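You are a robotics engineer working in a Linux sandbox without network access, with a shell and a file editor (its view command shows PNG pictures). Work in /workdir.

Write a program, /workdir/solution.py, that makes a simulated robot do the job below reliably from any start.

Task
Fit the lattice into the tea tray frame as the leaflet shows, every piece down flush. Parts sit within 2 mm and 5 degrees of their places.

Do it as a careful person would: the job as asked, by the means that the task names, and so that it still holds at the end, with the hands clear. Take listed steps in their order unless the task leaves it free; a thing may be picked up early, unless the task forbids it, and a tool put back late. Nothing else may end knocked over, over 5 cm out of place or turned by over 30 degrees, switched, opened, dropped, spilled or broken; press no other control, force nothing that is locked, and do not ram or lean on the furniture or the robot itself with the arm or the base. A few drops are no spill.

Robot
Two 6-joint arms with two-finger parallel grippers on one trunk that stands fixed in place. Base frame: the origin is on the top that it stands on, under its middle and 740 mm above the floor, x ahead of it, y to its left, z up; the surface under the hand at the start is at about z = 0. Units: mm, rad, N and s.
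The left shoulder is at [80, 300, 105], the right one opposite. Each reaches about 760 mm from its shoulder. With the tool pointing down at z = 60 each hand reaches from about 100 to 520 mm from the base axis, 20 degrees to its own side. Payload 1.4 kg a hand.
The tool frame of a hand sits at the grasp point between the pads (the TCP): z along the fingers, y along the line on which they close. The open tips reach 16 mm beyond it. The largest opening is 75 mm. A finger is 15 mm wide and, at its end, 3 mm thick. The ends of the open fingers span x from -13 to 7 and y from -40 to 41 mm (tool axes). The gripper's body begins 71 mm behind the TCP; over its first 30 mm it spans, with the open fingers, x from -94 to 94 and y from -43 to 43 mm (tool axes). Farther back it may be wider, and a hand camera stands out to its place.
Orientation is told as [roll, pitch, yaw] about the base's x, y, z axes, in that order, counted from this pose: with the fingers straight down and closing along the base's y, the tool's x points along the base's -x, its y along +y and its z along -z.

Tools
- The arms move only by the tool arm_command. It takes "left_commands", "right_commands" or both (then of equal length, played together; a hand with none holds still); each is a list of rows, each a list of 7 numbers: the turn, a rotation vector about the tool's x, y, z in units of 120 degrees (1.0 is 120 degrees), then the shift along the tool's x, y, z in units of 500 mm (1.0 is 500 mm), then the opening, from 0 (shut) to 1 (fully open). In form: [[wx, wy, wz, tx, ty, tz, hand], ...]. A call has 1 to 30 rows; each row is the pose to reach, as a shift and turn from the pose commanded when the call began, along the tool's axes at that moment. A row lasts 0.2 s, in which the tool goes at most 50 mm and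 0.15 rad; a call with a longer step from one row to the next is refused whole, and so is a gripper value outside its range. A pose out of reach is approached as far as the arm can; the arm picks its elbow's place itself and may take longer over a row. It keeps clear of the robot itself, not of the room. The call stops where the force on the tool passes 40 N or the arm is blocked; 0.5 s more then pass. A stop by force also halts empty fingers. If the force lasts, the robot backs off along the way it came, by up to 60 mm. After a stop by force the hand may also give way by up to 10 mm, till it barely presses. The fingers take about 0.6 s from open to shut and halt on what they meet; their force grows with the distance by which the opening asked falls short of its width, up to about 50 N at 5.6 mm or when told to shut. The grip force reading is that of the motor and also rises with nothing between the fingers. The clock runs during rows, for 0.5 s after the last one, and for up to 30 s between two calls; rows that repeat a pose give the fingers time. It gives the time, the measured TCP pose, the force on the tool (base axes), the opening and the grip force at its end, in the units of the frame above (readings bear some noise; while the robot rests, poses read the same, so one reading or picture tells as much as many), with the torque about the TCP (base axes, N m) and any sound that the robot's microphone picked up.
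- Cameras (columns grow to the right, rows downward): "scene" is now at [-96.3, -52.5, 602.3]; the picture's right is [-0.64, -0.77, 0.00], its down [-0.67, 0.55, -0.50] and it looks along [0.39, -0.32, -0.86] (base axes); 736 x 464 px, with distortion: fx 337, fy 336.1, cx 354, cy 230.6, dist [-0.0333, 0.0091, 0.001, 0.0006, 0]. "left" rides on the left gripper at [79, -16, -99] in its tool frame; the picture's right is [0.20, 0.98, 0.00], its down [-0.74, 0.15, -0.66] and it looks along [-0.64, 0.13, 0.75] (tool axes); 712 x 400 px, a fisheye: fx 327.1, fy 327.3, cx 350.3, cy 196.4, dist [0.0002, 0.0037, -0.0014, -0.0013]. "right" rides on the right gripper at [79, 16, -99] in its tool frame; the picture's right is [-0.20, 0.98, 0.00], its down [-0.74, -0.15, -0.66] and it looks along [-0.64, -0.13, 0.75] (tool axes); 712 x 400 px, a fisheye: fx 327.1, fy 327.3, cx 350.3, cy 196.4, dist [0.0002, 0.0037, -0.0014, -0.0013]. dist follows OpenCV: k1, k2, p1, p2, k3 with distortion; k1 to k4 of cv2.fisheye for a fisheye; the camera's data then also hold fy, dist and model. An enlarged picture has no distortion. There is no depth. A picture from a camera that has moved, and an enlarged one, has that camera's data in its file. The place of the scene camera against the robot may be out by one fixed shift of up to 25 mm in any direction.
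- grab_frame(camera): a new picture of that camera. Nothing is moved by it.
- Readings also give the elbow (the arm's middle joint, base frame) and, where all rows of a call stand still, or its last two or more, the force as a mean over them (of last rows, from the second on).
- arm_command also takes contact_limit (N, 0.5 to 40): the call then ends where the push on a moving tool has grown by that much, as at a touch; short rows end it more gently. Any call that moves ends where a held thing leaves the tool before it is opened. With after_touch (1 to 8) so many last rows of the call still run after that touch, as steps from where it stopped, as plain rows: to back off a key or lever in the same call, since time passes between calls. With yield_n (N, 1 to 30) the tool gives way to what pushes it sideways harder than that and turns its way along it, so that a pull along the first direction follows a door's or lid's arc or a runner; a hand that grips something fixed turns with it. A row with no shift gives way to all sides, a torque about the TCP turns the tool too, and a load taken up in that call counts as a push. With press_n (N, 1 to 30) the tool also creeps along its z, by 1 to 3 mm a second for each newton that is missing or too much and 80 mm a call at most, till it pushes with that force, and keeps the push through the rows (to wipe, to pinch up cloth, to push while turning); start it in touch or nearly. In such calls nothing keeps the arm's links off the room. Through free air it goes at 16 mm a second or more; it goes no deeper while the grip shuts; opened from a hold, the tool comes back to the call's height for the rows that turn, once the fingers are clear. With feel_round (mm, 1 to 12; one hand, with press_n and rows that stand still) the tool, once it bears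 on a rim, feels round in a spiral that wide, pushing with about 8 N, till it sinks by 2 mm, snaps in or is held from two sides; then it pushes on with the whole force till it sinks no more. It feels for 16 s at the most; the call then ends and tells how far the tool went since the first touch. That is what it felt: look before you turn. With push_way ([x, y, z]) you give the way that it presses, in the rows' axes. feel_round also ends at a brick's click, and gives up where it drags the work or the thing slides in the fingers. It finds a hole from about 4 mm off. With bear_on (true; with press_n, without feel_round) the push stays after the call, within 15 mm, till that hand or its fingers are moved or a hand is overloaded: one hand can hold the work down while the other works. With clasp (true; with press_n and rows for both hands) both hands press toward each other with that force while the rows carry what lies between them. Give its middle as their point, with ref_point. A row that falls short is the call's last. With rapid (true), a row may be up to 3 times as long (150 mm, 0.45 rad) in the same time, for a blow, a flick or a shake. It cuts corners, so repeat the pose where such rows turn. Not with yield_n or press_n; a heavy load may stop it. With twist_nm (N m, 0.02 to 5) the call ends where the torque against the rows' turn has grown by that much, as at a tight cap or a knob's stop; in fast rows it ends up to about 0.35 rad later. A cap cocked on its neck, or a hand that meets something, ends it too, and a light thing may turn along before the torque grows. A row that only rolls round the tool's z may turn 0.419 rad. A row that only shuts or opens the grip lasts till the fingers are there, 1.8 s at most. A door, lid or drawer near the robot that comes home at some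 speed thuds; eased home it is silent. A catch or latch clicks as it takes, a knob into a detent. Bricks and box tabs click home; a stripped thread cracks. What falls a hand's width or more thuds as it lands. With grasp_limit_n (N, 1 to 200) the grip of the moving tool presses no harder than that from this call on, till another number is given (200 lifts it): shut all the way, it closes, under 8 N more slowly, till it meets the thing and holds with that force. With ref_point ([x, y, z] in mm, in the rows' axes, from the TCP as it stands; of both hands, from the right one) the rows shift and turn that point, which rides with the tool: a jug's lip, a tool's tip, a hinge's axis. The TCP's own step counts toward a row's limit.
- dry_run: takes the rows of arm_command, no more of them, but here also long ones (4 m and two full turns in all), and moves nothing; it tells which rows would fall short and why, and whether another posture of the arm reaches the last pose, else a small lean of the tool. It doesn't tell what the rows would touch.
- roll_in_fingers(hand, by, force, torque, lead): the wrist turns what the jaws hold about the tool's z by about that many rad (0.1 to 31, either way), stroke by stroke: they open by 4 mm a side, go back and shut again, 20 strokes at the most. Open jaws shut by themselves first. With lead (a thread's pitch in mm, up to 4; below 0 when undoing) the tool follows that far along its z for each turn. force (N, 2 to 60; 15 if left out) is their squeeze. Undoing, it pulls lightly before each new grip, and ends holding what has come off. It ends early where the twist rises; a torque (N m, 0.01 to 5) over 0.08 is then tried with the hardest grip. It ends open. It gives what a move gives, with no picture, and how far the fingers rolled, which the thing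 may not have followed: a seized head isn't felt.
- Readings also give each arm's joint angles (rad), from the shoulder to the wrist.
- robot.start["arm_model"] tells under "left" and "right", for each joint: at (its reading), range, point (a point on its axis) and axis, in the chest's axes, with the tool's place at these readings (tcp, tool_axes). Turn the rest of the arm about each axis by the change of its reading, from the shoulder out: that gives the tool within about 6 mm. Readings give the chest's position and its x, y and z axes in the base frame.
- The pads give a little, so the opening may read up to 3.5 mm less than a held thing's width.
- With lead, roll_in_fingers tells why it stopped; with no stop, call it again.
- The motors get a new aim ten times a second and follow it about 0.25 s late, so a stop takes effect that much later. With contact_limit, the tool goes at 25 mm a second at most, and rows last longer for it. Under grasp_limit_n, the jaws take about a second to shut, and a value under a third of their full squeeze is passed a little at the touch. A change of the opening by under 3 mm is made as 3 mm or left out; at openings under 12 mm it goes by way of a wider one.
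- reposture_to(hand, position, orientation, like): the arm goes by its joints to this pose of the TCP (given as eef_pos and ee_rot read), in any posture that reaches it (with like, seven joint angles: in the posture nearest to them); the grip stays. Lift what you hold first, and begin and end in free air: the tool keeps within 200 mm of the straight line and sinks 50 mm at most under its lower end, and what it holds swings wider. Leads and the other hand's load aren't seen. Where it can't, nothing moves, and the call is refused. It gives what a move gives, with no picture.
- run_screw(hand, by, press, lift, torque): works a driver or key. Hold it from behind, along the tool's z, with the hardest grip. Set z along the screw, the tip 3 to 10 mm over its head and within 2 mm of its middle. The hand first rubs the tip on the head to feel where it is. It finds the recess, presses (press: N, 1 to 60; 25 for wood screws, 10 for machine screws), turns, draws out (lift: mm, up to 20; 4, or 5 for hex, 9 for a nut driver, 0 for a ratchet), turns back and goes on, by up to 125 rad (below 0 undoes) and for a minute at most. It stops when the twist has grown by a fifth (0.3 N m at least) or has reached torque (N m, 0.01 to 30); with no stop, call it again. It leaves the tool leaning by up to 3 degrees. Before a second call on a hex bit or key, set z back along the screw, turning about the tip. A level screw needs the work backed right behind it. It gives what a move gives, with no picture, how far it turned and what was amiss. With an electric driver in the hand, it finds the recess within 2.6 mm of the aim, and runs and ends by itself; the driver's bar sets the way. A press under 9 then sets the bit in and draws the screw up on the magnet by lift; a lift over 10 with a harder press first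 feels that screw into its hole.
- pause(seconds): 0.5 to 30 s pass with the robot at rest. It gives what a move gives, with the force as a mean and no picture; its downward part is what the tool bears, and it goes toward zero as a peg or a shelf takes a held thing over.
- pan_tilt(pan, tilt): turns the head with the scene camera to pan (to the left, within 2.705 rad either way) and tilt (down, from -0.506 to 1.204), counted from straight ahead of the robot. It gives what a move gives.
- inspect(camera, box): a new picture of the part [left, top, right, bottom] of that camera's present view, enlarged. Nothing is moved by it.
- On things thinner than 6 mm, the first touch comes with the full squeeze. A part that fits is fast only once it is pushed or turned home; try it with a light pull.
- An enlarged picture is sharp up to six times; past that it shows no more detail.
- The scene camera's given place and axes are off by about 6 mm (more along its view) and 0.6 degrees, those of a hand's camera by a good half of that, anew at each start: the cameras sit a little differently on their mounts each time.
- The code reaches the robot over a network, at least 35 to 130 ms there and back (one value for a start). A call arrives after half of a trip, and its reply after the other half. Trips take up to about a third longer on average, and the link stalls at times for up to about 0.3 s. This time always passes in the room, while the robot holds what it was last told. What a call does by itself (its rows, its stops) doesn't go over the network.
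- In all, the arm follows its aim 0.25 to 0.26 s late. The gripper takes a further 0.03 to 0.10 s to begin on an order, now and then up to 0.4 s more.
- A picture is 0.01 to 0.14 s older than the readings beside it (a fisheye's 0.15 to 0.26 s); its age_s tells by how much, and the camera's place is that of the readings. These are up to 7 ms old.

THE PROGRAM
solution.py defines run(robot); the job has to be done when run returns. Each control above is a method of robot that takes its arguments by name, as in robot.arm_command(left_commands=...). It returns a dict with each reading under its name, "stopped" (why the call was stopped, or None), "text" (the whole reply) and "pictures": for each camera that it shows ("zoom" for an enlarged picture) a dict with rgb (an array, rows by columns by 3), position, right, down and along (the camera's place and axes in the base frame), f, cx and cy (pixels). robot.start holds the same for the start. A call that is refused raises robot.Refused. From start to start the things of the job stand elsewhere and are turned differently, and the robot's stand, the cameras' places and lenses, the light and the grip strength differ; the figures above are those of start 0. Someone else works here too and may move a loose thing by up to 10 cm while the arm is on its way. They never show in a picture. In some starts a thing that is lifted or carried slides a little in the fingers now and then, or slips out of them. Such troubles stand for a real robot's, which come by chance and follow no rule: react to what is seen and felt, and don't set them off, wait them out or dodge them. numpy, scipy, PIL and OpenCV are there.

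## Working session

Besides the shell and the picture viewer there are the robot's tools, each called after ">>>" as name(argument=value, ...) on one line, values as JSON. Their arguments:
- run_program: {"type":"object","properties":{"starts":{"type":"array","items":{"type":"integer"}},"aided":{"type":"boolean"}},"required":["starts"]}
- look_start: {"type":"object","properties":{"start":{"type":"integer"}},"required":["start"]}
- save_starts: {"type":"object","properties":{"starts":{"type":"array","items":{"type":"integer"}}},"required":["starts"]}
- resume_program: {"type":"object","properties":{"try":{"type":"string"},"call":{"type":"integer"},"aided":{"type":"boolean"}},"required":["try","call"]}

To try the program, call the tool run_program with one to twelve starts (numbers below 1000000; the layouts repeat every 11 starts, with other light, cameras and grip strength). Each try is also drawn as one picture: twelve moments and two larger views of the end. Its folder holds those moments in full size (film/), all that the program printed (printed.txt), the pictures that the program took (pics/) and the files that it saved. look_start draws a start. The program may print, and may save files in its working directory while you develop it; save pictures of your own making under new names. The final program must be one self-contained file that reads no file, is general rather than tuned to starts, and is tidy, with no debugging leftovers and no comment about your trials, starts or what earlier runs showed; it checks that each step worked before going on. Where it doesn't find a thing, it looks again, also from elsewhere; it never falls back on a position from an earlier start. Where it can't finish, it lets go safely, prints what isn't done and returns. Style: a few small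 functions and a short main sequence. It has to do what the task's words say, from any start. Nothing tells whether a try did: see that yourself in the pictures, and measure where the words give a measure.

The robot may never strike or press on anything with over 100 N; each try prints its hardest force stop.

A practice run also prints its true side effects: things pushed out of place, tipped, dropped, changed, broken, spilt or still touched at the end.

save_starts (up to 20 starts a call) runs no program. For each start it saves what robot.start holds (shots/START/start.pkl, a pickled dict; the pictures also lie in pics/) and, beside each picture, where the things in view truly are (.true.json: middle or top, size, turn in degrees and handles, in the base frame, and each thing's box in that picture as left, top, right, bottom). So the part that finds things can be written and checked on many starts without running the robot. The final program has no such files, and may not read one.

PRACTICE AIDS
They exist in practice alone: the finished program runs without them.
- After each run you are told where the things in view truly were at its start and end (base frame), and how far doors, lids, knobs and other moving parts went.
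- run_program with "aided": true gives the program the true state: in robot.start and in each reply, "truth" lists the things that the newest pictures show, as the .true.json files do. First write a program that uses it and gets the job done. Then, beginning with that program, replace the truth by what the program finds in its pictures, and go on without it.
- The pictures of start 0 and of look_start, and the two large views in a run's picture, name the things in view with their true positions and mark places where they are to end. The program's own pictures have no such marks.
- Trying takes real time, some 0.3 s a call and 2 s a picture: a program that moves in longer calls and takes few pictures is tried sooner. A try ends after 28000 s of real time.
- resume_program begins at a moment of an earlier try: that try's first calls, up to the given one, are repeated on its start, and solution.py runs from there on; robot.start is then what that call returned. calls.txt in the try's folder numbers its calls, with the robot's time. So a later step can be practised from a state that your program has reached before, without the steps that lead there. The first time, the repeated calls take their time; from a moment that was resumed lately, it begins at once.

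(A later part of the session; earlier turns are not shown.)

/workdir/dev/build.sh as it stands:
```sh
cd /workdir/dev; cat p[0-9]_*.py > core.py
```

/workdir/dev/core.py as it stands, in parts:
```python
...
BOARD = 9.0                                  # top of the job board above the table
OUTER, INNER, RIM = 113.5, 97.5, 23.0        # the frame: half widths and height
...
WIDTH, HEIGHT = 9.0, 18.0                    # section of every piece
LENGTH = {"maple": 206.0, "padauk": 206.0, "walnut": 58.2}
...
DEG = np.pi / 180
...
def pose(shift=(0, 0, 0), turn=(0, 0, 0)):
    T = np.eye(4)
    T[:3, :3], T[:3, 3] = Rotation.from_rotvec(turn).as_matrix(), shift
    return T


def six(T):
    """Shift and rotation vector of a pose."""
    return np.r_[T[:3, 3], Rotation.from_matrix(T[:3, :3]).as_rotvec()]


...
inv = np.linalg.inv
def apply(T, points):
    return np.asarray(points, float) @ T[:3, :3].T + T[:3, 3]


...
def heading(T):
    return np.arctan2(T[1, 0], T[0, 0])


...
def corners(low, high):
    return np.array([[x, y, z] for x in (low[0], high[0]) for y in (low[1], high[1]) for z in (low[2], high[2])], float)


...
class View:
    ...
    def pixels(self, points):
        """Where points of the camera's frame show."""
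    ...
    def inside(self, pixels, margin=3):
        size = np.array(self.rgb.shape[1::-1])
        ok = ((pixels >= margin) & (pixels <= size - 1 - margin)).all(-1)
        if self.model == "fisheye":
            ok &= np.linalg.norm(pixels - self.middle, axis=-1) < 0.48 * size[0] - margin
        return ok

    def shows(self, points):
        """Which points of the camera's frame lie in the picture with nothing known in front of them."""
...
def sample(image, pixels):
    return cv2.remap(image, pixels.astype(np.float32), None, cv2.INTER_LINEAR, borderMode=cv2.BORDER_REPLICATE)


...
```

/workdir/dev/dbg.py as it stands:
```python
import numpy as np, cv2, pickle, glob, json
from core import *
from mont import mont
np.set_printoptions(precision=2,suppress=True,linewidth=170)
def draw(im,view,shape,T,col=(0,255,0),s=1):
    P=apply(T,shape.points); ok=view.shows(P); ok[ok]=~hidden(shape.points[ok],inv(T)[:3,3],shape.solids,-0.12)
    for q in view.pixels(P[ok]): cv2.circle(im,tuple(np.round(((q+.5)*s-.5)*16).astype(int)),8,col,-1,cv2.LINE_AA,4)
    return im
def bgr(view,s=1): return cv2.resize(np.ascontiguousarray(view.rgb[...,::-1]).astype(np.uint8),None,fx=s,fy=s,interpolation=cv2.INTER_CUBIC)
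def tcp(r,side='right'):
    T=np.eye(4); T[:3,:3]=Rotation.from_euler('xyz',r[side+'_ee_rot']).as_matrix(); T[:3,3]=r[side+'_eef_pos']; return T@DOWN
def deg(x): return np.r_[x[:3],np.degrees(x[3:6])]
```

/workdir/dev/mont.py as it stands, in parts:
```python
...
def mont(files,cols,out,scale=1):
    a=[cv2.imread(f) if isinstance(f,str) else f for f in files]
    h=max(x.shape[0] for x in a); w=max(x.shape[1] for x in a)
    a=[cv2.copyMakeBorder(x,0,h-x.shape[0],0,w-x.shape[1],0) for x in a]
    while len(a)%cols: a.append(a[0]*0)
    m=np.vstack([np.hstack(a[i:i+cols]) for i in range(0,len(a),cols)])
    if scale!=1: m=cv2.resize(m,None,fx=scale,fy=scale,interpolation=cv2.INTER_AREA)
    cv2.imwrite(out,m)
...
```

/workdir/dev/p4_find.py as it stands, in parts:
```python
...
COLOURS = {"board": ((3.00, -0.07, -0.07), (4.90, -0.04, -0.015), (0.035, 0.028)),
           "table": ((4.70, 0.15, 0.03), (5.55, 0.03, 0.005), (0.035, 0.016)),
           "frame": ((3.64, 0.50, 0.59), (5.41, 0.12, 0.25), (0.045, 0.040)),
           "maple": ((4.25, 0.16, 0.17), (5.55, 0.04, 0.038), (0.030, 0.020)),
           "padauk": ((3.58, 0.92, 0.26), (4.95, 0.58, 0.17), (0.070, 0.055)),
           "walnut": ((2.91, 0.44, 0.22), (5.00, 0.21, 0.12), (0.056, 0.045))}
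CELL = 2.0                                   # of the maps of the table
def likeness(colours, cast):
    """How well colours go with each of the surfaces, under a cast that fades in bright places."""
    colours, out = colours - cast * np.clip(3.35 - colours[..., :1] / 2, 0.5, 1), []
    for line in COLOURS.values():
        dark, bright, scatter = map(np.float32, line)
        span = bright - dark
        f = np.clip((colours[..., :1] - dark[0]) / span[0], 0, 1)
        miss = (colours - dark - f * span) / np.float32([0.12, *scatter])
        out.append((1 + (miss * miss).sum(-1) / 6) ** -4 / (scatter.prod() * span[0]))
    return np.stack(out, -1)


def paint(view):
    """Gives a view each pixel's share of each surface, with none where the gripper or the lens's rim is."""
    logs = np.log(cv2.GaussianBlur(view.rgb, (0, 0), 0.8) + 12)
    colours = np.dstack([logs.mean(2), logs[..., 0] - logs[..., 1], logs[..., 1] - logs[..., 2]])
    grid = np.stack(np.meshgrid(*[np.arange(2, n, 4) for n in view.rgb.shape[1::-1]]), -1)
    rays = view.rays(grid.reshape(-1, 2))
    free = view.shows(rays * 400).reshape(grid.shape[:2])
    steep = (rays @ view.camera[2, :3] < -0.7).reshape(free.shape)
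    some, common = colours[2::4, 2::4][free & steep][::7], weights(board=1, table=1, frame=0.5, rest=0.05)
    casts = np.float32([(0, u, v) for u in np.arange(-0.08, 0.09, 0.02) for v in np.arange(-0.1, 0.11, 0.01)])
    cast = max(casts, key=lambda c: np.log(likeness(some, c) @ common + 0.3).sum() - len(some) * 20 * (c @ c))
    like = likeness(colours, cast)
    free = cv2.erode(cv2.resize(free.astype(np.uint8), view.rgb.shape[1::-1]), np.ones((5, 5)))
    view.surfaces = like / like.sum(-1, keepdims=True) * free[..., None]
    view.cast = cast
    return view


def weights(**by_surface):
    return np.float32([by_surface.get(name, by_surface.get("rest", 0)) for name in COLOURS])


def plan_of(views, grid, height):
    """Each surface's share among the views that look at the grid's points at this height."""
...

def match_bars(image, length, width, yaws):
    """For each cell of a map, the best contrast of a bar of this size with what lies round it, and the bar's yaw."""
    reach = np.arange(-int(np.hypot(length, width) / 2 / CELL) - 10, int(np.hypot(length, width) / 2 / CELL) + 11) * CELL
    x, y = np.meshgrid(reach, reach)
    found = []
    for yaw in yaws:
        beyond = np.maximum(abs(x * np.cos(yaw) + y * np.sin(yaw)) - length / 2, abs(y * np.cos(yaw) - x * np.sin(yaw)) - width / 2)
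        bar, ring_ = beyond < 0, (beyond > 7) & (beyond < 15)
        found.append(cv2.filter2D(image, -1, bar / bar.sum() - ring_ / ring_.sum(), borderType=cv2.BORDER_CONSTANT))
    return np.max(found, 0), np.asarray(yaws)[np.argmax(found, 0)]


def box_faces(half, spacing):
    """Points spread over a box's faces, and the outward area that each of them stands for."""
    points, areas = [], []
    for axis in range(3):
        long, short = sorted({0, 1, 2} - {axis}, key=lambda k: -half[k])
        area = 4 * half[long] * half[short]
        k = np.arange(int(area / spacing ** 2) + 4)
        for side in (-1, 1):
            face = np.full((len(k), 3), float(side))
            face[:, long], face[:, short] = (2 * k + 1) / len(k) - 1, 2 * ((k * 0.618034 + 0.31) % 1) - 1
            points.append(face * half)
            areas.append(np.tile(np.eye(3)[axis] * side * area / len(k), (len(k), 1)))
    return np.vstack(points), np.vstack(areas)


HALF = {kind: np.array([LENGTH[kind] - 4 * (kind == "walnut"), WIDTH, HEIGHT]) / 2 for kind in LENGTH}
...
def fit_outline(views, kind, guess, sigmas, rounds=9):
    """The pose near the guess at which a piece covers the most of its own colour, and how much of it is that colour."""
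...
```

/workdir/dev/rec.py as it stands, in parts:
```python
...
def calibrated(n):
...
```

View /workdir/pics/m.png

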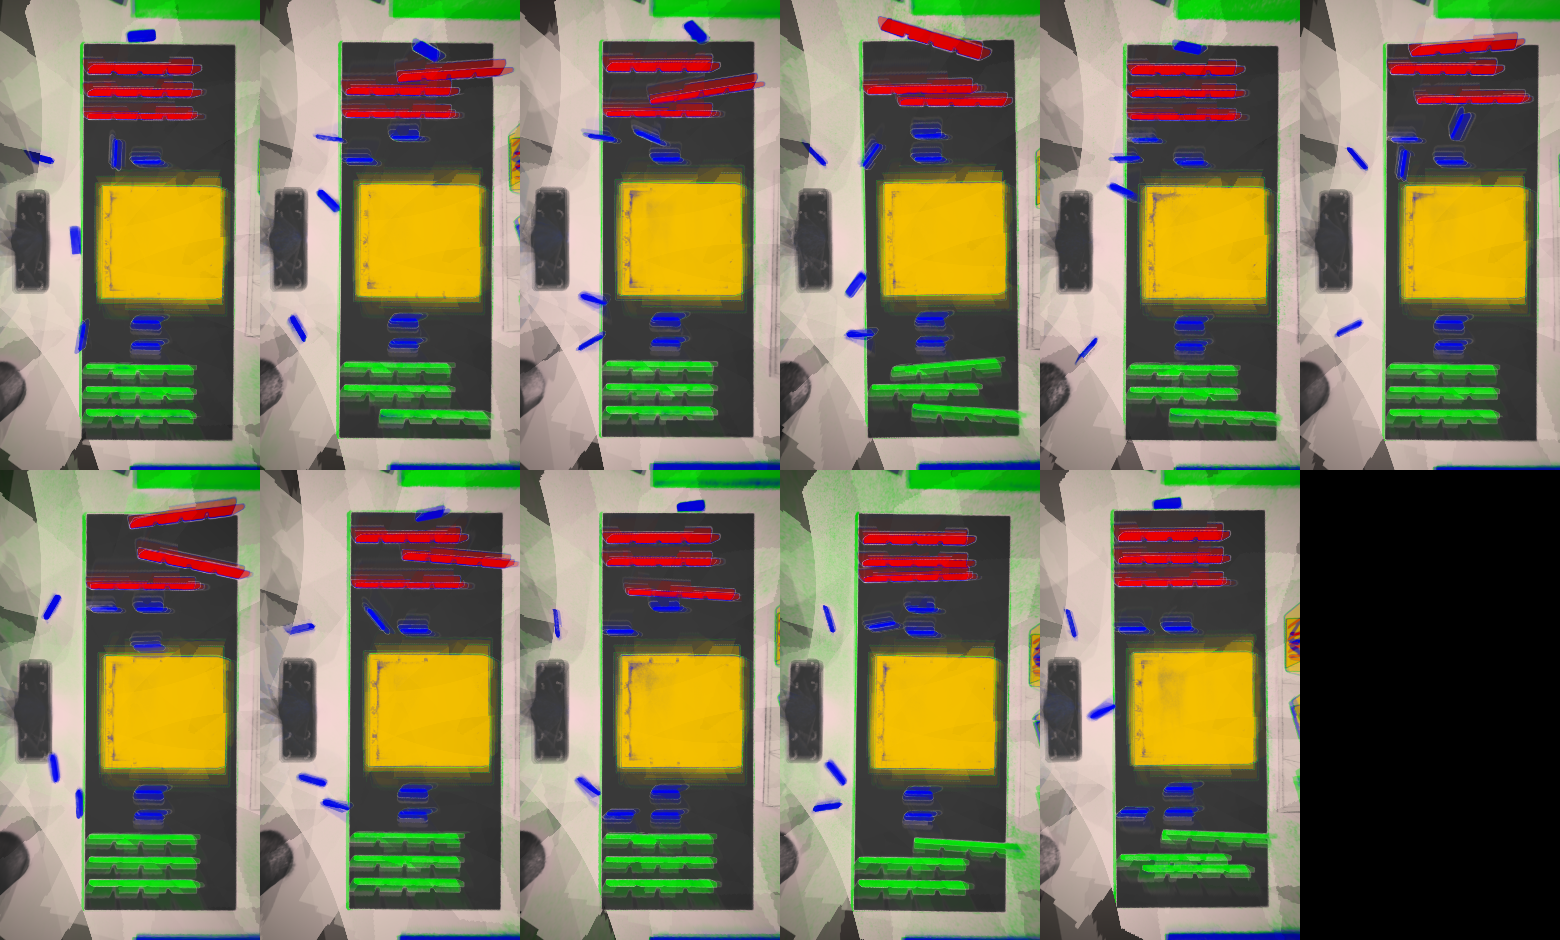

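```bash
cd /workdir && cat >> dev/p4_find.py <<'EOF'


def find_frames(views, grid):
    """Rough poses of squares of wood as large as the frame, the likeliest first."""
    wood = plan_of(views, grid, BOARD + RIM / 2) @ weights(frame=1, maple=0.5, padauk=0.5, walnut=0.5)
    contrast, yaws = match_bars(wood, 2 * OUTER, 2 * OUTER, np.arange(-45, 45, 2) * DEG)
    while contrast.max() > 0.35:
        at = np.unravel_index(contrast.argmax(), contrast.shape)
        yield pose((*grid[at], BOARD + RIM), (0, 0, yaws[at]))
        contrast[np.linalg.norm(grid - grid[at], axis=-1) < OUTER] = 0


def find_board(views, grid):
    """The dark job board as a box: its pose and half sizes."""
    dark = cv2.morphologyEx(np.uint8(plan_of(views, grid, BOARD) @ weights(board=1, frame=1) > 0.5), cv2.MORPH_OPEN, np.ones((3, 3)))
    _, labels, stats, _ = cv2.connectedComponentsWithStats(cv2.morphologyEx(dark, cv2.MORPH_CLOSE, np.ones((11, 11))))
    middle, size, turn = cv2.minAreaRect(np.float32(grid[labels == 1 + stats[1:, cv2.CC_STAT_AREA].argmax()]))
    return pose((*middle, BOARD / 2), (0, 0, turn * DEG)), np.r_[size, BOARD] / 2


def wipe(views, kind, T):
    """Takes a piece's colour out of the views where it stands."""
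    points = apply(T, box_faces(HALF[kind] + 1.5, 2.0)[0])
    for view in views:
        own = apply(inv(view.camera), points)
        mask = np.zeros(view.rgb.shape[:2], np.uint8)
        at = view.pixels(own)
        at = at[view.inside(at)].astype(int)
        mask[at[:, 1], at[:, 0]] = 1
        view.surfaces[cv2.morphologyEx(mask, cv2.MORPH_CLOSE, np.ones((9, 9))) > 0, list(COLOURS).index(kind)] = 0


def find_pieces(views, grid, kind, count, heights=(9,)):
    """Poses of up to so many pieces of a kind."""
    maps = [match_bars(plan_of(views, grid, z) @ weights(**{kind: 1}), LENGTH[kind], WIDTH + 2, np.arange(0, np.pi, 7 / LENGTH[kind])) for z in heights]
    contrast, yaws = np.array(maps).transpose(1, 0, 2, 3)
    found = []
    while len(found) < count and contrast.max() > 0.2:
        at = np.unravel_index(contrast.argmax(), contrast.shape)
        guess = pose((*grid[at[1:]], heights[at[0]]), (0, 0, yaws[at]))
        fits = [fit_outline(views, kind, guess @ pose(turn=(roll, 0, 0)), (5, 4, 4, 15, *[250 / LENGTH[kind] + 1] * 2)) for roll in (0, np.pi / 2)]
        T, _, share = max(fits, key=lambda fit: fit[1])
        print('   ', kind, guess[:3, 3].round(), round(contrast.max(), 2), [(round(f[1] * 1e3, 1), round(f[2], 2)) for f in fits]) if VERBOSE else 0
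        if share > 0.4:
            found.append(T)
            wipe(views, kind, T)
        for S in (guess, T)[:1 + (share > 0.4)]:
            own = abs(apply(inv(S), np.dstack([grid, np.full(grid.shape[:2], S[2, 3])])))
            contrast[:, (own[..., 0] < LENGTH[kind] / 2 + 15) & (np.hypot(own[..., 1], own[..., 2]) < 11)] = 0
    return found
VERBOSE = False
EOF
sh dev/build.sh; cd dev; cat > t22.py <<'EOF'
from rec import *
import sys,time,core
core.VERBOSE=len(sys.argv)==2
for n in map(int,sys.argv[1:]):
    a,V,T,frame=calibrated(n); t=time.time(); off=frame@inv(pose((320,-300,32)))
    V=V[:12]
    for v in V: paint(v)
    grid=np.stack(np.meshgrid(np.arange(0,540,CELL),np.arange(-800,180,CELL)),-1)
    B,h=find_board(V,grid); B=inv(off)@B; c=apply(B,corners(-h,h)); print(n,'board',c.min(0)[:2],c.max(0)[:2],round(heading(B)/DEG,2),'frame',[deg(six(inv(frame)@F)) for F in find_frames(V,grid)][:2])
    for kind,cnt in (('maple',3),('padauk',3),('walnut',8)):
        F=find_pieces(V,grid,kind,cnt+core.VERBOSE); U=[u for u in T if u['name'].startswith(kind)]
        if len(F)!=cnt: print('  COUNT',kind,len(F))
        for P in F:
            P=inv(off)@P; u=min(U,key=lambda u:np.linalg.norm(u['centre']-P[:3,3])); e=P[:3,3]-u['centre']
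            tilt=np.degrees(np.arccos(abs(P[2,2]))); tt=min(u['tilt'],180-u['tilt']); dy=(heading(P)/DEG-u['yaw']+90)%180-90
            if core.VERBOSE or abs(e).max()>2 or abs(dy)>3 or abs(tilt-tt)>10: print('  ',kind,u['centre'],u['yaw'],u['tilt'],'err',e.round(1),'dyaw',round(dy,1),'tilt',round(tilt),'pitch',round(np.degrees(np.arcsin(P[2,0]))))
    print('  t',round(time.time()-t,1))
EOF
python t22.py 11
```

```text
11 board [ 168.64 -695.01] [471.32  95.71] 0.0 frame [array([1.74, 0.38, 0.  , 0.  , 0.  , 0.56])]
    maple [344.  46.   9.] 0.63 [(np.float32(48.5), np.float32(0.7)), (np.float32(48.2), np.float32(0.69))]
    maple [274.  -4.   9.] 0.63 [(np.float32(67.7), np.float32(0.63)), (np.float32(67.2), np.float32(0.63))]
    maple [276. -48.   9.] 0.62 [(np.float32(67.8), np.float32(0.51)), (np.float32(65.2), np.float32(0.5))]
    maple [370. 174.   9.] 0.53 [(np.float32(38.8), np.float32(0.76)), (np.float32(38.8), np.float32(0.76))]
  COUNT maple 4
   maple [353.0, 44.0, 18.0] -180.0 0 err [-0.6 -1.1 -1.3] dyaw 0.1 tilt 28 pitch 1
   maple [280.0, -5.0, 18.0] 0.0 0 err [-0.1 -0.6 -1.4] dyaw -0.2 tilt 15 pitch 0
   maple [280.0, -50.0, 18.0] 0.0 0 err [-0.9 -0.5 -0.1] dyaw -0.2 tilt 5 pitch 1
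   maple [353.0, 44.0, 18.0] -180.0 0 err [ 23.9 130.4   5.2] dyaw -6.9 tilt 12 pitch 4
    padauk [ 276. -552.    9.] 0.76 [(np.float32(120.0), np.float32(0.86)), (np.float32(85.9), np.float32(0.49))]
    padauk [ 276. -600.    9.] 0.74 [(np.float32(101.0), np.float32(0.86)), (np.float32(87.8), np.float32(0.65))]
    padauk [ 382. -634.    9.] 0.58 [(np.float32(54.9), np.float32(0.85)), (np.float32(50.3), np.float32(0.7))]
    padauk [ 156. -552.    9.] 0.34 [(np.float32(-48.4), np.float32(-0.89)), (np.float32(-62.3), np.float32(-0.92))]
    padauk [ 258. -614.    9.] 0.33 [(np.float32(-14.9), np.float32(-0.74)), (np.float32(-17.6), np.float32(-0.77))]
    padauk [ 394. -552.    9.] 0.32 [(np.float32(-32.0), np.float32(-0.9)), (np.float32(-36.7), np.float32(-0.9))]
    padauk [ 394. -600.    9.] 0.3 [(np.float32(-14.5), np.float32(-0.83)), (np.float32(-17.3), np.float32(-0.84))]
    padauk [ 154. -600.    9.] 0.3 [(np.float32(-40.4), np.float32(-0.9)), (np.float32(-50.2), np.float32(-0.92))]
    padauk [ 164. -564.    9.] 0.28 [(np.float32(-49.2), np.float32(-0.9)), (np.float32(-60.8), np.float32(-0.92))]
    padauk [ 166. -612.    9.] 0.27 [(np.float32(-33.7), np.float32(-0.86)), (np.float32(-42.3), np.float32(-0.89))]
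    padauk [ 500. -638.    9.] 0.24 [(np.float32(-7.0), np.float32(-0.8)), (np.float32(-7.5), np.float32(-0.81))]
    padauk [ 336. -564.    9.] 0.24 [(np.float32(-18.5), np.float32(-0.76)), (np.float32(-29.1), np.float32(-0.86))]
    padauk [ 286. -580.    9.] 0.22 [(np.float32(-33.1), np.float32(-0.89)), (np.float32(-33.4), np.float32(-0.85))]
    padauk [ 482. -650.    9.] 0.21 [(np.float32(-7.3), np.float32(-0.79)), (np.float32(-6.6), np.float32(-0.77))]
    padauk [ 262. -632.    9.] 0.21 [(np.float32(-22.9), np.float32(-0.81)), (np.float32(-30.9), np.float32(-0.88))]
   padauk [280.0, -550.0, 18.0] 0.0 0 err [0.6 0.4 0.9] dyaw -0.0 tilt 1 pitch 0
   padauk [280.0, -595.0, 18.0] 0.0 0 err [-0.7  0.7  1.7] dyaw 0.4 tilt 1 pitch 1
   padauk [382.0, -628.0, 18.0] 176.0 0 err [-0.9  0.8  1.1] dyaw -0.1 tilt 2 pitch 0
    walnut [ 136. -380.    9.] 0.84 [(np.float32(32.5), np.float32(0.67)), (np.float32(34.3), np.float32(0.61))]
    walnut [  76. -124.    9.] 0.79 [(np.float32(14.4), np.float32(0.4)), (np.float32(14.0), np.float32(0.39))]
    walnut [ 334. -678.    9.] 0.76 [(np.float32(19.3), np.float32(0.83)), (np.float32(18.3), np.float32(0.81))]
    walnut [ 198. -460.    9.] 0.71 [(np.float32(35.6), np.float32(0.7)), (np.float32(35.5), np.float32(0.69))]
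    walnut [ 286. -140.    9.] 0.66 [(np.float32(34.2), np.float32(0.72)), (np.float32(33.5), np.float32(0.71))]
    walnut [286. -94.   9.] 0.66 [(np.float32(25.4), np.float32(0.47)), (np.float32(24.3), np.float32(0.47))]
    walnut [290. 156.   9.] 0.63 [(np.float32(8.5), np.float32(0.67)), (np.float32(8.5), np.float32(0.74))]
    walnut [ 290. -506.    9.] 0.62 [(np.float32(27.5), np.float32(0.71)), (np.float32(27.5), np.float32(0.71))]
    walnut [336. 156.   9.] 0.54 [(np.float32(7.6), np.float32(0.64)), (np.float32(7.7), np.float32(0.65))]
    walnut [ 138. -504.    9.] 0.49 [(np.float32(3.6), np.float32(0.11)), (np.float32(-6.8), np.float32(-0.17))]
    walnut [402. 158.   9.] 0.47 [(np.float32(5.4), np.float32(0.6)), (np.float32(5.6), np.float32(0.6))]
  COUNT walnut 9
   walnut [142.0, -377.0, 9.0] 45.0 129 err [ 1.2  0.8 -1.9] dyaw -2.8 tilt 47 pitch 3
   walnut [333.0, -672.0, 18.0] -151.0 0 err [-0.2  0.9  0.4] dyaw 0.4 tilt 9 pitch 1
   walnut [205.0, -460.0, 18.0] 0.0 0 err [0.6 0.3 0.2] dyaw -0.4 tilt 3 pitch -1
   walnut [295.0, -140.0, 18.0] 0.0 0 err [ 1.  -0.9  0.5] dyaw -0.3 tilt 5 pitch 0
   walnut [295.0, -95.0, 18.0] 0.0 0 err [ 0.3 -0.5  0.4] dyaw -1.1 tilt 4 pitch -3
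   walnut [295.0, -95.0, 18.0] 0.0 0 err [  5.1 250.8  -7.9] dyaw -3.3 tilt 44 pitch 4
   walnut [295.0, -505.0, 18.0] 0.0 0 err [0.8 0.4 0.7] dyaw -0.2 tilt 1 pitch 1
   walnut [295.0, -95.0, 18.0] 0.0 0 err [ 72.7 247.4  -3.8] dyaw -5.1 tilt 29 pitch 4
   walnut [295.0, -95.0, 18.0] 0.0 0 err [136.7 251.9  -3.4] dyaw -5.2 tilt 68 pitch 7
  t 22.7
```

```bash
cd /workdir/dev; cat > t23.py <<'EOF'
from rec import *
import sys
PAL=np.array([(60,60,60),(220,220,255),(0,200,255),(0,255,0),(0,0,255),(255,0,0)],np.float32)
n=int(sys.argv[1]); a,V,T,frame=calibrated(n); off=frame@inv(pose((320,-300,32))); V=V[:12]
for v in V: paint(v)
ims=[]
for s in sys.argv[2:]:
    p=apply(off,eval(s)); row=[];row2=[]
    for v in sorted([v for v in V if v.shows(apply(inv(v.camera),p)[None])[0]],key=lambda v:np.linalg.norm(v.camera[:3,3]-p))[:6]:
        q=v.pixels(apply(inv(v.camera),p)); g=q+np.stack(np.meshgrid(*[np.arange(-55,55,.5)]*2),-1)
        row.append(sample(v.rgb,g)[...,::-1].astype(np.uint8)); row2.append((sample(v.surfaces,g)@PAL).astype(np.uint8))
        logs=np.log(cv2.GaussianBlur(v.rgb,(0,0),.8)+12)[int(q[1]),int(q[0])]; print(s,np.array([logs.mean(),logs[0]-logs[1],logs[1]-logs[2]])-v.cast)
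    for r in (row,row2): ims+=r+[row[0]*0]*(6-len(r))
mont(ims,6,'../pics/m.png')
EOF
python t23.py 11 144,-503,14 84,-121,9 295,-95,18
```

```text
144,-503,14 [4.51 0.24 0.1 ]
144,-503,14 [4.67 0.2  0.06]
144,-503,14 [4.47 0.28 0.11]
144,-503,14 [4.19 0.28 0.13]
144,-503,14 [ 4.48 -0.   -0.01]
84,-121,9 [4.61 0.26 0.14]
84,-121,9 [3.69 0.43 0.19]
84,-121,9 [3.66 0.44 0.24]
84,-121,9 [3.45 0.5  0.23]
84,-121,9 [3.8  0.42 0.23]
84,-121,9 [3.98 0.06 0.02]
295,-95,18 [4.2  0.26 0.11]
295,-95,18 [4.47 0.26 0.14]
295,-95,18 [3.12 0.43 0.15]
295,-95,18 [4.27 0.27 0.16]
295,-95,18 [2.84 0.34 0.01]
295,-95,18 [3.01 0.38 0.13]
```

View /workdir/pics/m.png

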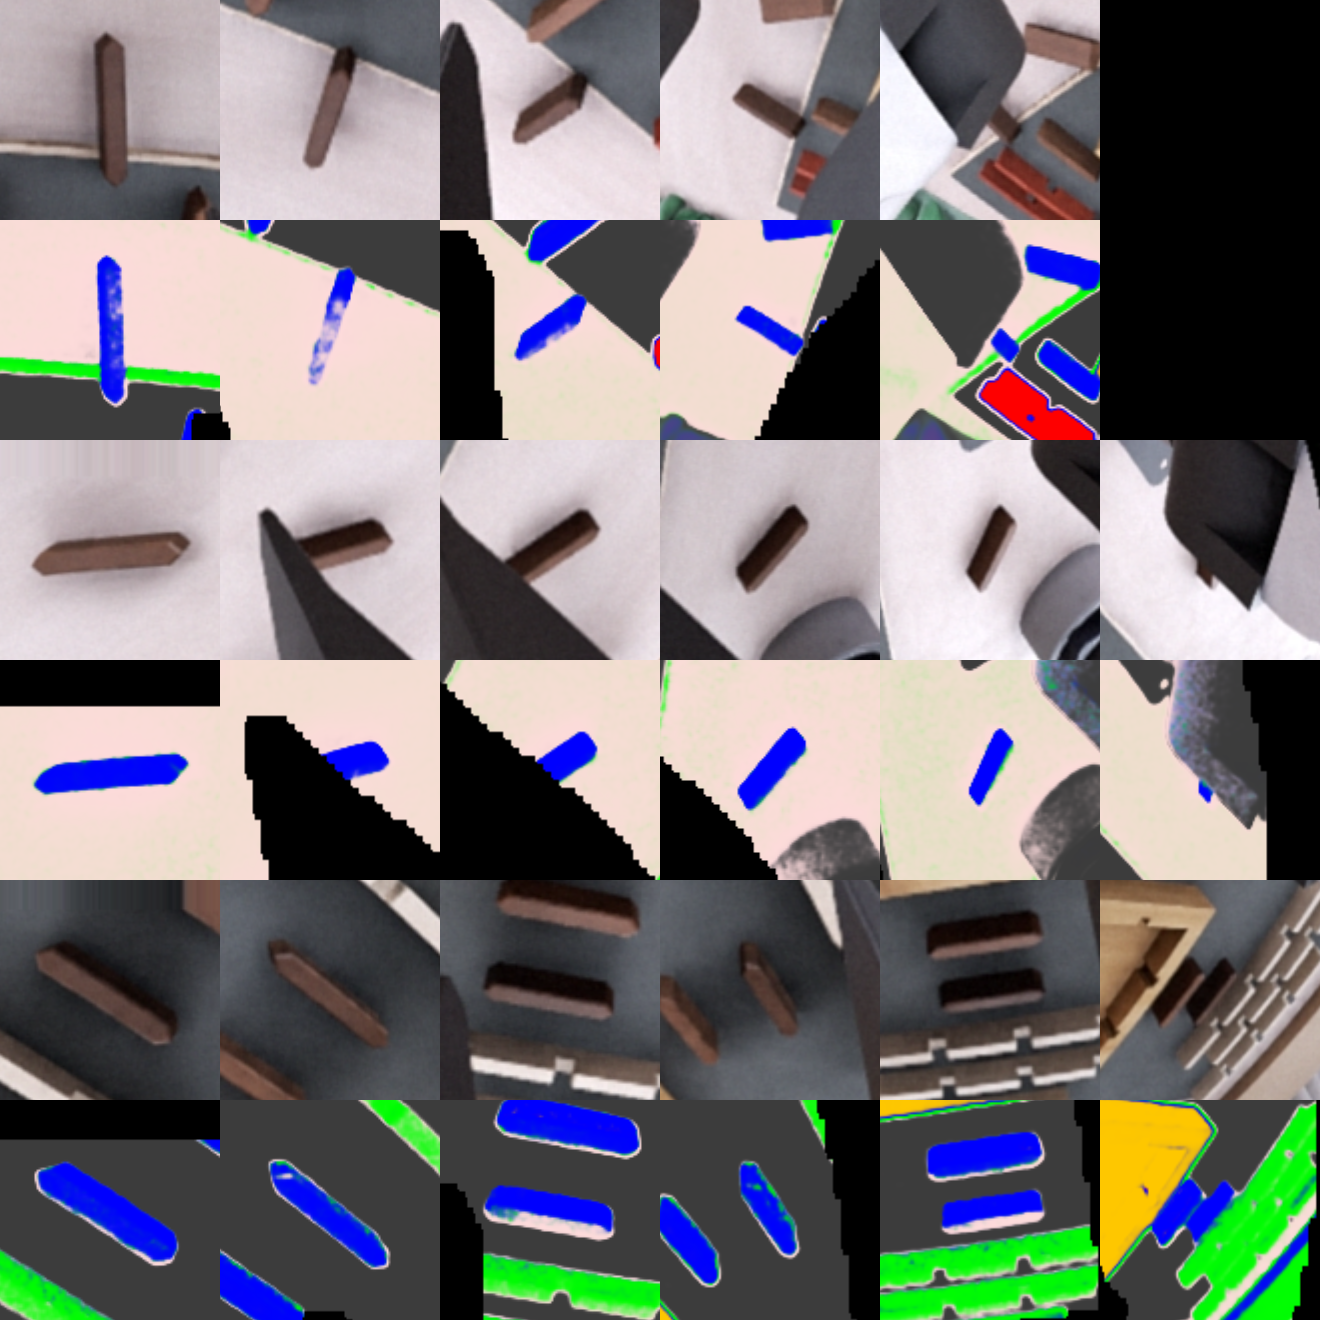

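```bash
cd /workdir && python - <<'EOF'
p='/workdir/dev/p4_find.py'; s=open(p).read()
s=s.replace('"table": ((4.70, 0.15, 0.03), (5.55, 0.03, 0.005), (0.035, 0.016))','"table": ((5.05, 0.10, 0.02), (5.55, 0.03, 0.005), (0.035, 0.018))')
s=s.replace('"walnut": ((2.91, 0.44, 0.22), (5.00, 0.21, 0.12), (0.056, 0.045))','"walnut": ((2.90, 0.47, 0.20), (4.90, 0.19, 0.09), (0.056, 0.040))')
s=s.replace('np.log(cv2.GaussianBlur(view.rgb, (0, 0), 0.8) + 12)','cv2.GaussianBlur(np.log(view.rgb + 12), (0, 0), 0.8)')
s=s.replace('np.float32([0.12, *scatter])','np.float32([0.08, *scatter])')
a=s.index('def match_bars'); b=s.index('def box_faces')
s=s[:a]+'''def match_bars(image, length, width, yaws):
    """For each cell of a map, the best contrast of a bar of this size with its sides and ends, and that bar's yaw."""
    reach = int(np.hypot(length, width) / 2 / CELL) + 12
    x, y = np.meshgrid(*[np.arange(-reach, reach + 1) * CELL] * 2)
    found = []
    for yaw in yaws:
        past_end = abs(x * np.cos(yaw) + y * np.sin(yaw)) - length / 2
        past_side = abs(y * np.cos(yaw) - x * np.sin(yaw)) - width / 2
        parts = [(past_end < 0) & (past_side < 0), (past_end < 0) & (abs(past_side - 11) < 4), (abs(past_end - 14) < 7) & (past_side < 0)]
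        kernel = sum(weight * part / part.sum() for weight, part in zip((1, -0.7, -1), parts))
        found.append(cv2.filter2D(image, -1, kernel, borderType=cv2.BORDER_REPLICATE))
    return np.max(found, 0), np.asarray(yaws)[np.argmax(found, 0)]


'''+s[b:]
s=s.replace("np.r_[size, BOARD] / 2","np.r_[np.add(size, 7), BOARD] / 2").replace('share > 0.4','share > 0.25').replace("contrast.max() > 0.2:","contrast.max() > 0.25:")
open(p,'w').write(s)
EOF
sh dev/build.sh; cd dev; python t22.py 11 | sed 's/np.float32//g' & python t22.py 12 13 14 15 16 > /tmp/o1.txt; wait; python t22.py 17 18 19 > /tmp/o2.txt & python t22.py 20 21 >> /tmp/o1.txt; wait; cat /tmp/o1.txt /tmp/o2.txt
```

```text
11 board [ 165.14 -698.51] [474.93  99.13] 0.0 frame [array([1.74, 0.38, 0.  , 0.  , 0.  , 0.56])]
    maple [348.  46.   9.] 0.6 [((45.7), (0.65)), ((45.7), (0.65))]
    maple [278.  -4.   9.] 0.51 [((58.2), (0.55)), ((58.1), (0.54))]
    maple [272. -48.   9.] 0.48 [((51.1), (0.39)), ((46.7), (0.36))]
    maple [ 364. -750.    9.] 0.28 [((45.1), (0.78)), ((44.7), (0.77))]
  COUNT maple 4
   maple [353.0, 44.0, 18.0] -180.0 0 err [-0.6 -1.5 -1.5] dyaw -0.0 tilt 27 pitch 1
   maple [280.0, -5.0, 18.0] 0.0 0 err [ 0.  -0.7 -2.1] dyaw -0.5 tilt 17 pitch 1
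   maple [280.0, -50.0, 18.0] 0.0 0 err [-0.3 -0.3 -0.9] dyaw -0.2 tilt 5 pitch 1
   maple [280.0, -50.0, 18.0] 0.0 0 err [  91.2 -700.2   -0.3] dyaw 6.4 tilt 12 pitch 6
    padauk [ 282. -598.    9.] 0.68 [((102.1), (0.86)), ((90.0), (0.65))]
    padauk [ 278. -552.    9.] 0.65 [((117.1), (0.86)), ((86.5), (0.5))]
    padauk [ 382. -632.    9.] 0.52 [((54.3), (0.85)), ((50.0), (0.69))]
    padauk [ 212. -610.    9.] 0.26 [((-21.9), (-0.8)), ((-27.8), (-0.84))]
    padauk [ 168. -564.    9.] 0.25 [((-45.2), (-0.88)), ((-57.0), (-0.89))]
   padauk [280.0, -595.0, 18.0] 0.0 0 err [-0.3  0.5  1.3] dyaw 0.5 tilt 1 pitch 1
   padauk [280.0, -550.0, 18.0] 0.0 0 err [0.7 0.4 0.6] dyaw -0.0 tilt 1 pitch 0
   padauk [382.0, -628.0, 18.0] 176.0 0 err [1.  0.9 1.4] dyaw -0.2 tilt 3 pitch 0
    walnut [ 138. -380.    9.] 0.86 [((38.3), (0.64)), ((43.1), (0.7))]
    walnut [  76. -124.    9.] 0.79 [((20.8), (0.57)), ((17.5), (0.47))]
    walnut [ 198. -460.    9.] 0.73 [((40.8), (0.79)), ((25.1), (0.38))]
    walnut [ 138. -504.    9.] 0.73 [((18.8), (0.58)), ((9.2), (0.22))]
    walnut [ 332. -680.    9.] 0.68 [((20.1), (0.83)), ((19.0), (0.8))]
    walnut [288. -94.   9.] 0.67 [((39.2), (0.72)), ((37.5), (0.7))]
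    walnut [ 286. -140.    9.] 0.66 [((38.5), (0.82)), ((35.4), (0.67))]
    walnut [ 292. -506.    9.] 0.62 [((30.7), (0.78)), ((22.2), (0.48))]
    walnut [286. 154.   9.] 0.4 [((7.1), (0.55)), ((6.4), (0.51))]
  COUNT walnut 9
   walnut [142.0, -377.0, 9.0] 45.0 129 err [ 1.  -0.2 -2.2] dyaw -1.2 tilt 55 pitch 0
   walnut [84.0, -121.0, 9.0] -121.0 0 err [ 0.7 -0.5 -0.6] dyaw 0.0 tilt 1 pitch -1
   walnut [205.0, -460.0, 18.0] 0.0 0 err [-0.6  0.4  0.7] dyaw -0.1 tilt 1 pitch 0
   walnut [144.0, -503.0, 14.0] -172.0 11 err [-0.5  0.2 -1.4] dyaw 1.3 tilt 15 pitch 15
   walnut [333.0, -672.0, 18.0] -151.0 0 err [-0.3  1.4  0.9] dyaw -1.4 tilt 4 pitch -1
   walnut [295.0, -95.0, 18.0] 0.0 0 err [-0.4 -0.4  1.3] dyaw -0.5 tilt 3 pitch -1
   walnut [295.0, -140.0, 18.0] 0.0 0 err [ 1.  -0.6  1.3] dyaw 0.1 tilt 2 pitch -1
   walnut [295.0, -505.0, 18.0] 0.0 0 err [-0.6  0.3  1.1] dyaw 0.3 tilt 1 pitch -1
   walnut [295.0, -95.0, 18.0] 0.0 0 err [  6.2 249.2  -7.4] dyaw -8.0 tilt 35 pitch -7
  t 15.1
12 board [ 164.17 -699.24] [474.67  98.34] 89.89 frame [array([ 2.43,  0.55,  0.  ,  0.  ,  0.  , -1.11])]
   maple [280.0, 40.0, 18.0] 0.0 0 err [-0.4 -2.  -2.2] dyaw -0.5 tilt 26 pitch 0
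   maple [280.0, -5.0, 18.0] 0.0 0 err [ 0.6 -1.8 -1.8] dyaw -0.4 tilt 17 pitch 0
  t 12.9
13 board [ 165.03 -699.61] [475.34  99.79] 90.01 frame [array([ 2.52, -0.32,  0.  ,  0.  ,  0.  , -0.26])]
   maple [361.0, 42.0, 18.0] -176.0 0 err [-0.5 -0.3 -1. ] dyaw 0.5 tilt 11 pitch 0
  t 12.4
14 board [ 163.08 -699.06] [476.79  99.75] 89.66 frame [array([ 2.93, -0.67,  0.  ,  0.  ,  0.  ,  0.66])]
   maple [360.0, 40.0, 18.0] -178.0 0 err [ 0.5 -1.5 -1. ] dyaw 0.4 tilt 13 pitch -1
   walnut [287.0, -684.0, 18.0] 12.0 0 err [-1.   1.   0.8] dyaw -0.6 tilt 10 pitch -1
   walnut [91.0, -83.0, 9.0] 132.0 0 err [-1.4  1.5 -2.1] dyaw -0.5 tilt 5 pitch -5
   walnut [295.0, -95.0, 18.0] 0.0 0 err [ 0.4 -0.6  2.1] dyaw -0.1 tilt 1 pitch 0
  t 12.9
15 board [ 165.17 -698.55] [475.24  99.74] -0.07 frame [array([1.75, 0.6 , 0.  , 0.  , 0.  , 0.65])]
   maple [280.0, -5.0, 18.0] 0.0 0 err [ 1.3 -1.4  0.2] dyaw -0.4 tilt 11 pitch 1
   maple [280.0, 40.0, 18.0] 0.0 0 err [ 1.4 -1.4 -1.2] dyaw -0.4 tilt 23 pitch 0
  t 12.9
16 board [ 164.91 -698.68] [475.19  99.06] -0.06 frame [array([ 2.37,  0.71,  0.  ,  0.  ,  0.  , -1.32])]
   maple [280.0, 40.0, 18.0] 0.0 0 err [ 0.5 -0.6 -1.3] dyaw 0.0 tilt 18 pitch 0
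  t 12.9
20 board [ 163.39 -700.28] [476.65 101.78] 89.83 frame [array([ 1.81,  0.02,  0.  ,  0.  ,  0.  , -0.57])]
   maple [280.0, -5.0, 18.0] 0.0 0 err [ 0.9 -1.   0.5] dyaw -1.1 tilt 16 pitch 2
   maple [323.0, 17.0, 18.0] -180.0 0 err [-0.6 -0.6 -2.1] dyaw -0.8 tilt 25 pitch 1
   walnut [145.0, -296.0, 14.0] -26.0 12 err [-0.6 -0.  -2.1] dyaw 1.3 tilt 18 pitch -11
   walnut [277.0, -712.0, 5.0] -6.0 90 err [0.9 1.1 2. ] dyaw 1.9 tilt 70 pitch -2
   walnut [80.0, -473.0, 9.0] -105.0 0 err [2.3 1.  0.3] dyaw 0.8 tilt 4 pitch 3
  t 13.6
21 board [ 165.07 -699.34] [475.11  98.86] 0.0 frame [array([1.85, 0.41, 0.  , 0.  , 0.  , 0.61])]
   maple [280.0, 40.0, 18.0] 0.0 0 err [-0.3 -1.6 -2.1] dyaw -0.4 tilt 26 pitch 0
   maple [280.0, -5.0, 18.0] 0.0 0 err [-0.7 -1.6 -0.8] dyaw -0.5 tilt 13 pitch 1
   walnut [152.0, -300.0, 5.0] -96.0 90 err [ 0.7 -1.4 -0.2] dyaw 1.3 tilt 54 pitch 0
   walnut [285.0, -716.0, 5.0] -5.0 90 err [-0.9  2.1  1.1] dyaw 1.1 tilt 86 pitch -2
   walnut [295.0, -95.0, 18.0] 0.0 0 err [  6.6 247.3  -6.7] dyaw -7.5 tilt 34 pitch -6
  t 12.4
17 board [ 165.07 -699.76] [475.38 100.71] -0.02 frame [array([ 1.61, -0.35,  0.  ,  0.  ,  0.  , -1.33])]
   maple [280.0, 40.0, 18.0] 0.0 0 err [ 0.   0.2 -2.8] dyaw -0.4 tilt 25 pitch 0
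   maple [280.0, -5.0, 18.0] 0.0 0 err [ 0.8  0.1 -3. ] dyaw -0.0 tilt 20 pitch 0
  t 13.8
18 board [ 164.73 -699.92] [475.96  99.94] 89.84 frame [array([ 1.35,  0.01,  0.  ,  0.  ,  0.  , -1.16])]
   maple [280.0, 40.0, 18.0] 0.0 0 err [ 1.4  0.9 -2. ] dyaw 0.4 tilt 23 pitch -1
   walnut [347.0, -713.0, 5.0] -8.0 90 err [-1.6  2.8  3.6] dyaw 2.1 tilt 70 pitch -3
   walnut [76.0, -477.0, 9.0] 84.0 0 err [ 0.1 -0.5 -3.1] dyaw -2.0 tilt 15 pitch 11
  t 12.0
19 board [ 165.1  -699.92] [475.53 100.33] -0.07 frame [array([ 1.22, -0.42,  0.  ,  0.  ,  0.  ,  0.21])]
   padauk [280.0, -595.0, 18.0] 0.0 0 err [ 1.  -1.6 -2.5] dyaw 0.3 tilt 2 pitch 0
  t 12.8
```

```bash
cd /workdir/dev; cat > t24.py <<'EOF'
from rec import *
import sys,time,core
for n in map(int,sys.argv[1:]):
    a,V,T,frame=calibrated(n); t=time.time(); off=frame@inv(pose((320,-300,32)))
    V=V[:12]
    for v in V: paint(v)
    for u in T:
        kind=u['name'].split()[0]
        if kind not in LENGTH or kind=='padauk': continue
        G=off@pose(u['centre'],(0,0,u['yaw']*DEG))
        F=[fit_outline(V,kind,G@pose(turn=(r*DEG,0,0)),(3,3,3,.01,*[250/LENGTH[kind]+1]*2)) for r in (0,45,90,135)]
        sc=np.array([f[1] for f in F]); rel=sc/sc.max(); lying=abs(u['tilt']-90)<45
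        if u['tilt']>25 or rel[0]<1 or rel[2]>.85: print(n,kind,u['centre'],u['yaw'],u['tilt'],rel,'dz',np.array([f[0][2,3]-u['centre'][2] for f in F]).round(1),'share',np.round(max(f[2] for f in F),2))
EOF
python t24.py 11 12 13 14 15 16 > /tmp/o1.txt & python t24.py 17 18 19 20 21 > /tmp/o2.txt; wait; cat /tmp/o1.txt /tmp/o2.txt
```

```text
11 walnut [142.0, -377.0, 9.0] 45.0 129 [0.99 1.   0.95 0.9 ] dz [-1.7 -1.9 -5.  -3.9] share 0.71
11 walnut [333.0, -672.0, 18.0] -151.0 0 [1.   0.62 0.96 0.97] dz [0.3 2.9 0.1 2.4] share 0.84
12 walnut [353.0, -714.0, 10.0] -122.0 97 [0.92 0.72 1.   0.94] dz [-0.   3.   1.7  0.1] share 0.77
13 walnut [148.0, -209.0, 10.0] -50.0 100 [0.79 1.   1.   0.86] dz [-4.2 -2.2 -2.4 -2. ] share 0.86
18 walnut [347.0, -713.0, 5.0] -8.0 90 [0.97 1.   1.   0.87] dz [-1.  -1.   1.2  4.7] share 0.76
20 walnut [277.0, -712.0, 5.0] -6.0 90 [0.95 0.97 1.   0.81] dz [-0.6 -1.4  0.1  3.1] share 0.72
21 walnut [152.0, -300.0, 5.0] -96.0 90 [0.98 1.   0.98 0.74] dz [-0.2  0.3 -0.5  0.6] share 0.8
21 walnut [285.0, -716.0, 5.0] -5.0 90 [0.98 1.   1.   0.64] dz [1.9 3.7 0.5 2.3] share 0.82
```

```bash
cd /workdir/dev; python t22.py 21 | sed 's/np.float32//g' | grep walnut; python t23.py 21 168,-108,16 152,-300,5 285,-716,5 > /dev/null; python - <<'EOF'
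from rec import *
a,V,T,frame=calibrated(21)
for u in T: print(u['name'],u['centre'],u['yaw'],u['tilt'],u['size'])
EOF
```

```text
    walnut [ 150. -300.    9.] 0.84 [((54.2), (0.78)), ((50.1), (0.68))]
    walnut [ 282. -708.    9.] 0.81 [((19.5), (0.79)), ((19.9), (0.82))]
    walnut [ 296. -458.    9.] 0.71 [((43.9), (0.81)), ((28.7), (0.49))]
    walnut [292. -90.   9.] 0.7 [((41.8), (0.73)), ((40.3), (0.72))]
    walnut [ 162. -106.    9.] 0.7 [((22.1), (0.63)), ((22.1), (0.62))]
    walnut [ 230. -474.    9.] 0.69 [((41.1), (0.75)), ((41.1), (0.75))]
    walnut [ 292. -136.    9.] 0.65 [((38.0), (0.8)), ((33.2), (0.67))]
    walnut [  80. -464.    9.] 0.53 [((4.5), (0.24)), ((3.6), (0.22))]
    walnut [290. 156.   9.] 0.4 [((6.6), (0.5)), ((6.4), (0.54))]
    walnut [264. 178.   9.] 0.37 [((1.1), (0.27)), ((1.2), (0.28))]
  COUNT walnut 9
   walnut [152.0, -300.0, 5.0] -96.0 90 err [ 0.7 -1.4 -0.2] dyaw 1.3 tilt 54 pitch 0
   walnut [285.0, -716.0, 5.0] -5.0 90 err [-0.9  2.1  1.1] dyaw 1.1 tilt 86 pitch -2
   walnut [295.0, -460.0, 18.0] 0.0 0 err [ 0.5 -0.1 -0.1] dyaw 0.4 tilt 4 pitch -1
   walnut [295.0, -95.0, 18.0] 0.0 0 err [ 0.1 -0.6  1.2] dyaw 0.2 tilt 1 pitch 0
   walnut [168.0, -108.0, 18.0] -81.0 0 err [-0.1  0.3 -0.7] dyaw -0.1 tilt 5 pitch -2
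   walnut [233.0, -477.0, 18.0] 92.0 0 err [ 0.  -0.2  0.9] dyaw -1.4 tilt 5 pitch 1
   walnut [295.0, -140.0, 18.0] 0.0 0 err [ 0.2 -0.6  1. ] dyaw 0.0 tilt 0 pitch 0
   walnut [295.0, -95.0, 18.0] 0.0 0 err [  6.6 247.3  -6.7] dyaw -7.5 tilt 34 pitch -6
   walnut [295.0, -95.0, 18.0] 0.0 0 err [-28.2 277.8  -3.6] dyaw -86.9 tilt 39 pitch 1
tea tray frame [320.0, -300.0, 21.0] -90.0 0 [227.0, 227.0, 23.0]
maple lattice strip [280.0, 40.0, 18.0] 0.0 0 [206.0, 9.0, 18.0]
maple lattice strip [280.0, -5.0, 18.0] 0.0 0 [206.0, 9.0, 18.0]
maple lattice strip [280.0, -50.0, 18.0] 0.0 0 [206.0, 9.0, 18.0]
padauk lattice strip [280.0, -550.0, 18.0] 0.0 0 [206.0, 9.0, 18.0]
padauk lattice strip [280.0, -595.0, 18.0] 0.0 0 [206.0, 9.0, 18.0]
padauk lattice strip [280.0, -640.0, 18.0] 0.0 0 [206.0, 9.0, 18.0]
walnut diagonal [168.0, -108.0, 18.0] -81.0 0 [58.0, 9.0, 18.0]
walnut diagonal [152.0, -300.0, 5.0] -96.0 90 [58.0, 9.0, 18.0]
walnut diagonal [233.0, -477.0, 18.0] 92.0 0 [58.0, 9.0, 18.0]
walnut diagonal [80.0, -468.0, 9.0] -166.0 0 [58.0, 9.0, 18.0]
walnut diagonal [295.0, -95.0, 18.0] 0.0 0 [58.0, 9.0, 18.0]
walnut diagonal [295.0, -140.0, 18.0] 0.0 0 [58.0, 9.0, 18.0]
walnut diagonal [285.0, -716.0, 5.0] -5.0 90 [58.0, 9.0, 18.0]
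walnut diagonal [295.0, -460.0, 18.0] 0.0 0 [58.0, 9.0, 18.0]
mdf backing board [430.0, 250.0, 9.0] -90.0 0 [190.0, 320.0, 18.0]
lattice tray job board [320.0, -300.0, 5.0] -90.0 0 [800.0, 310.0, 9.0]
```

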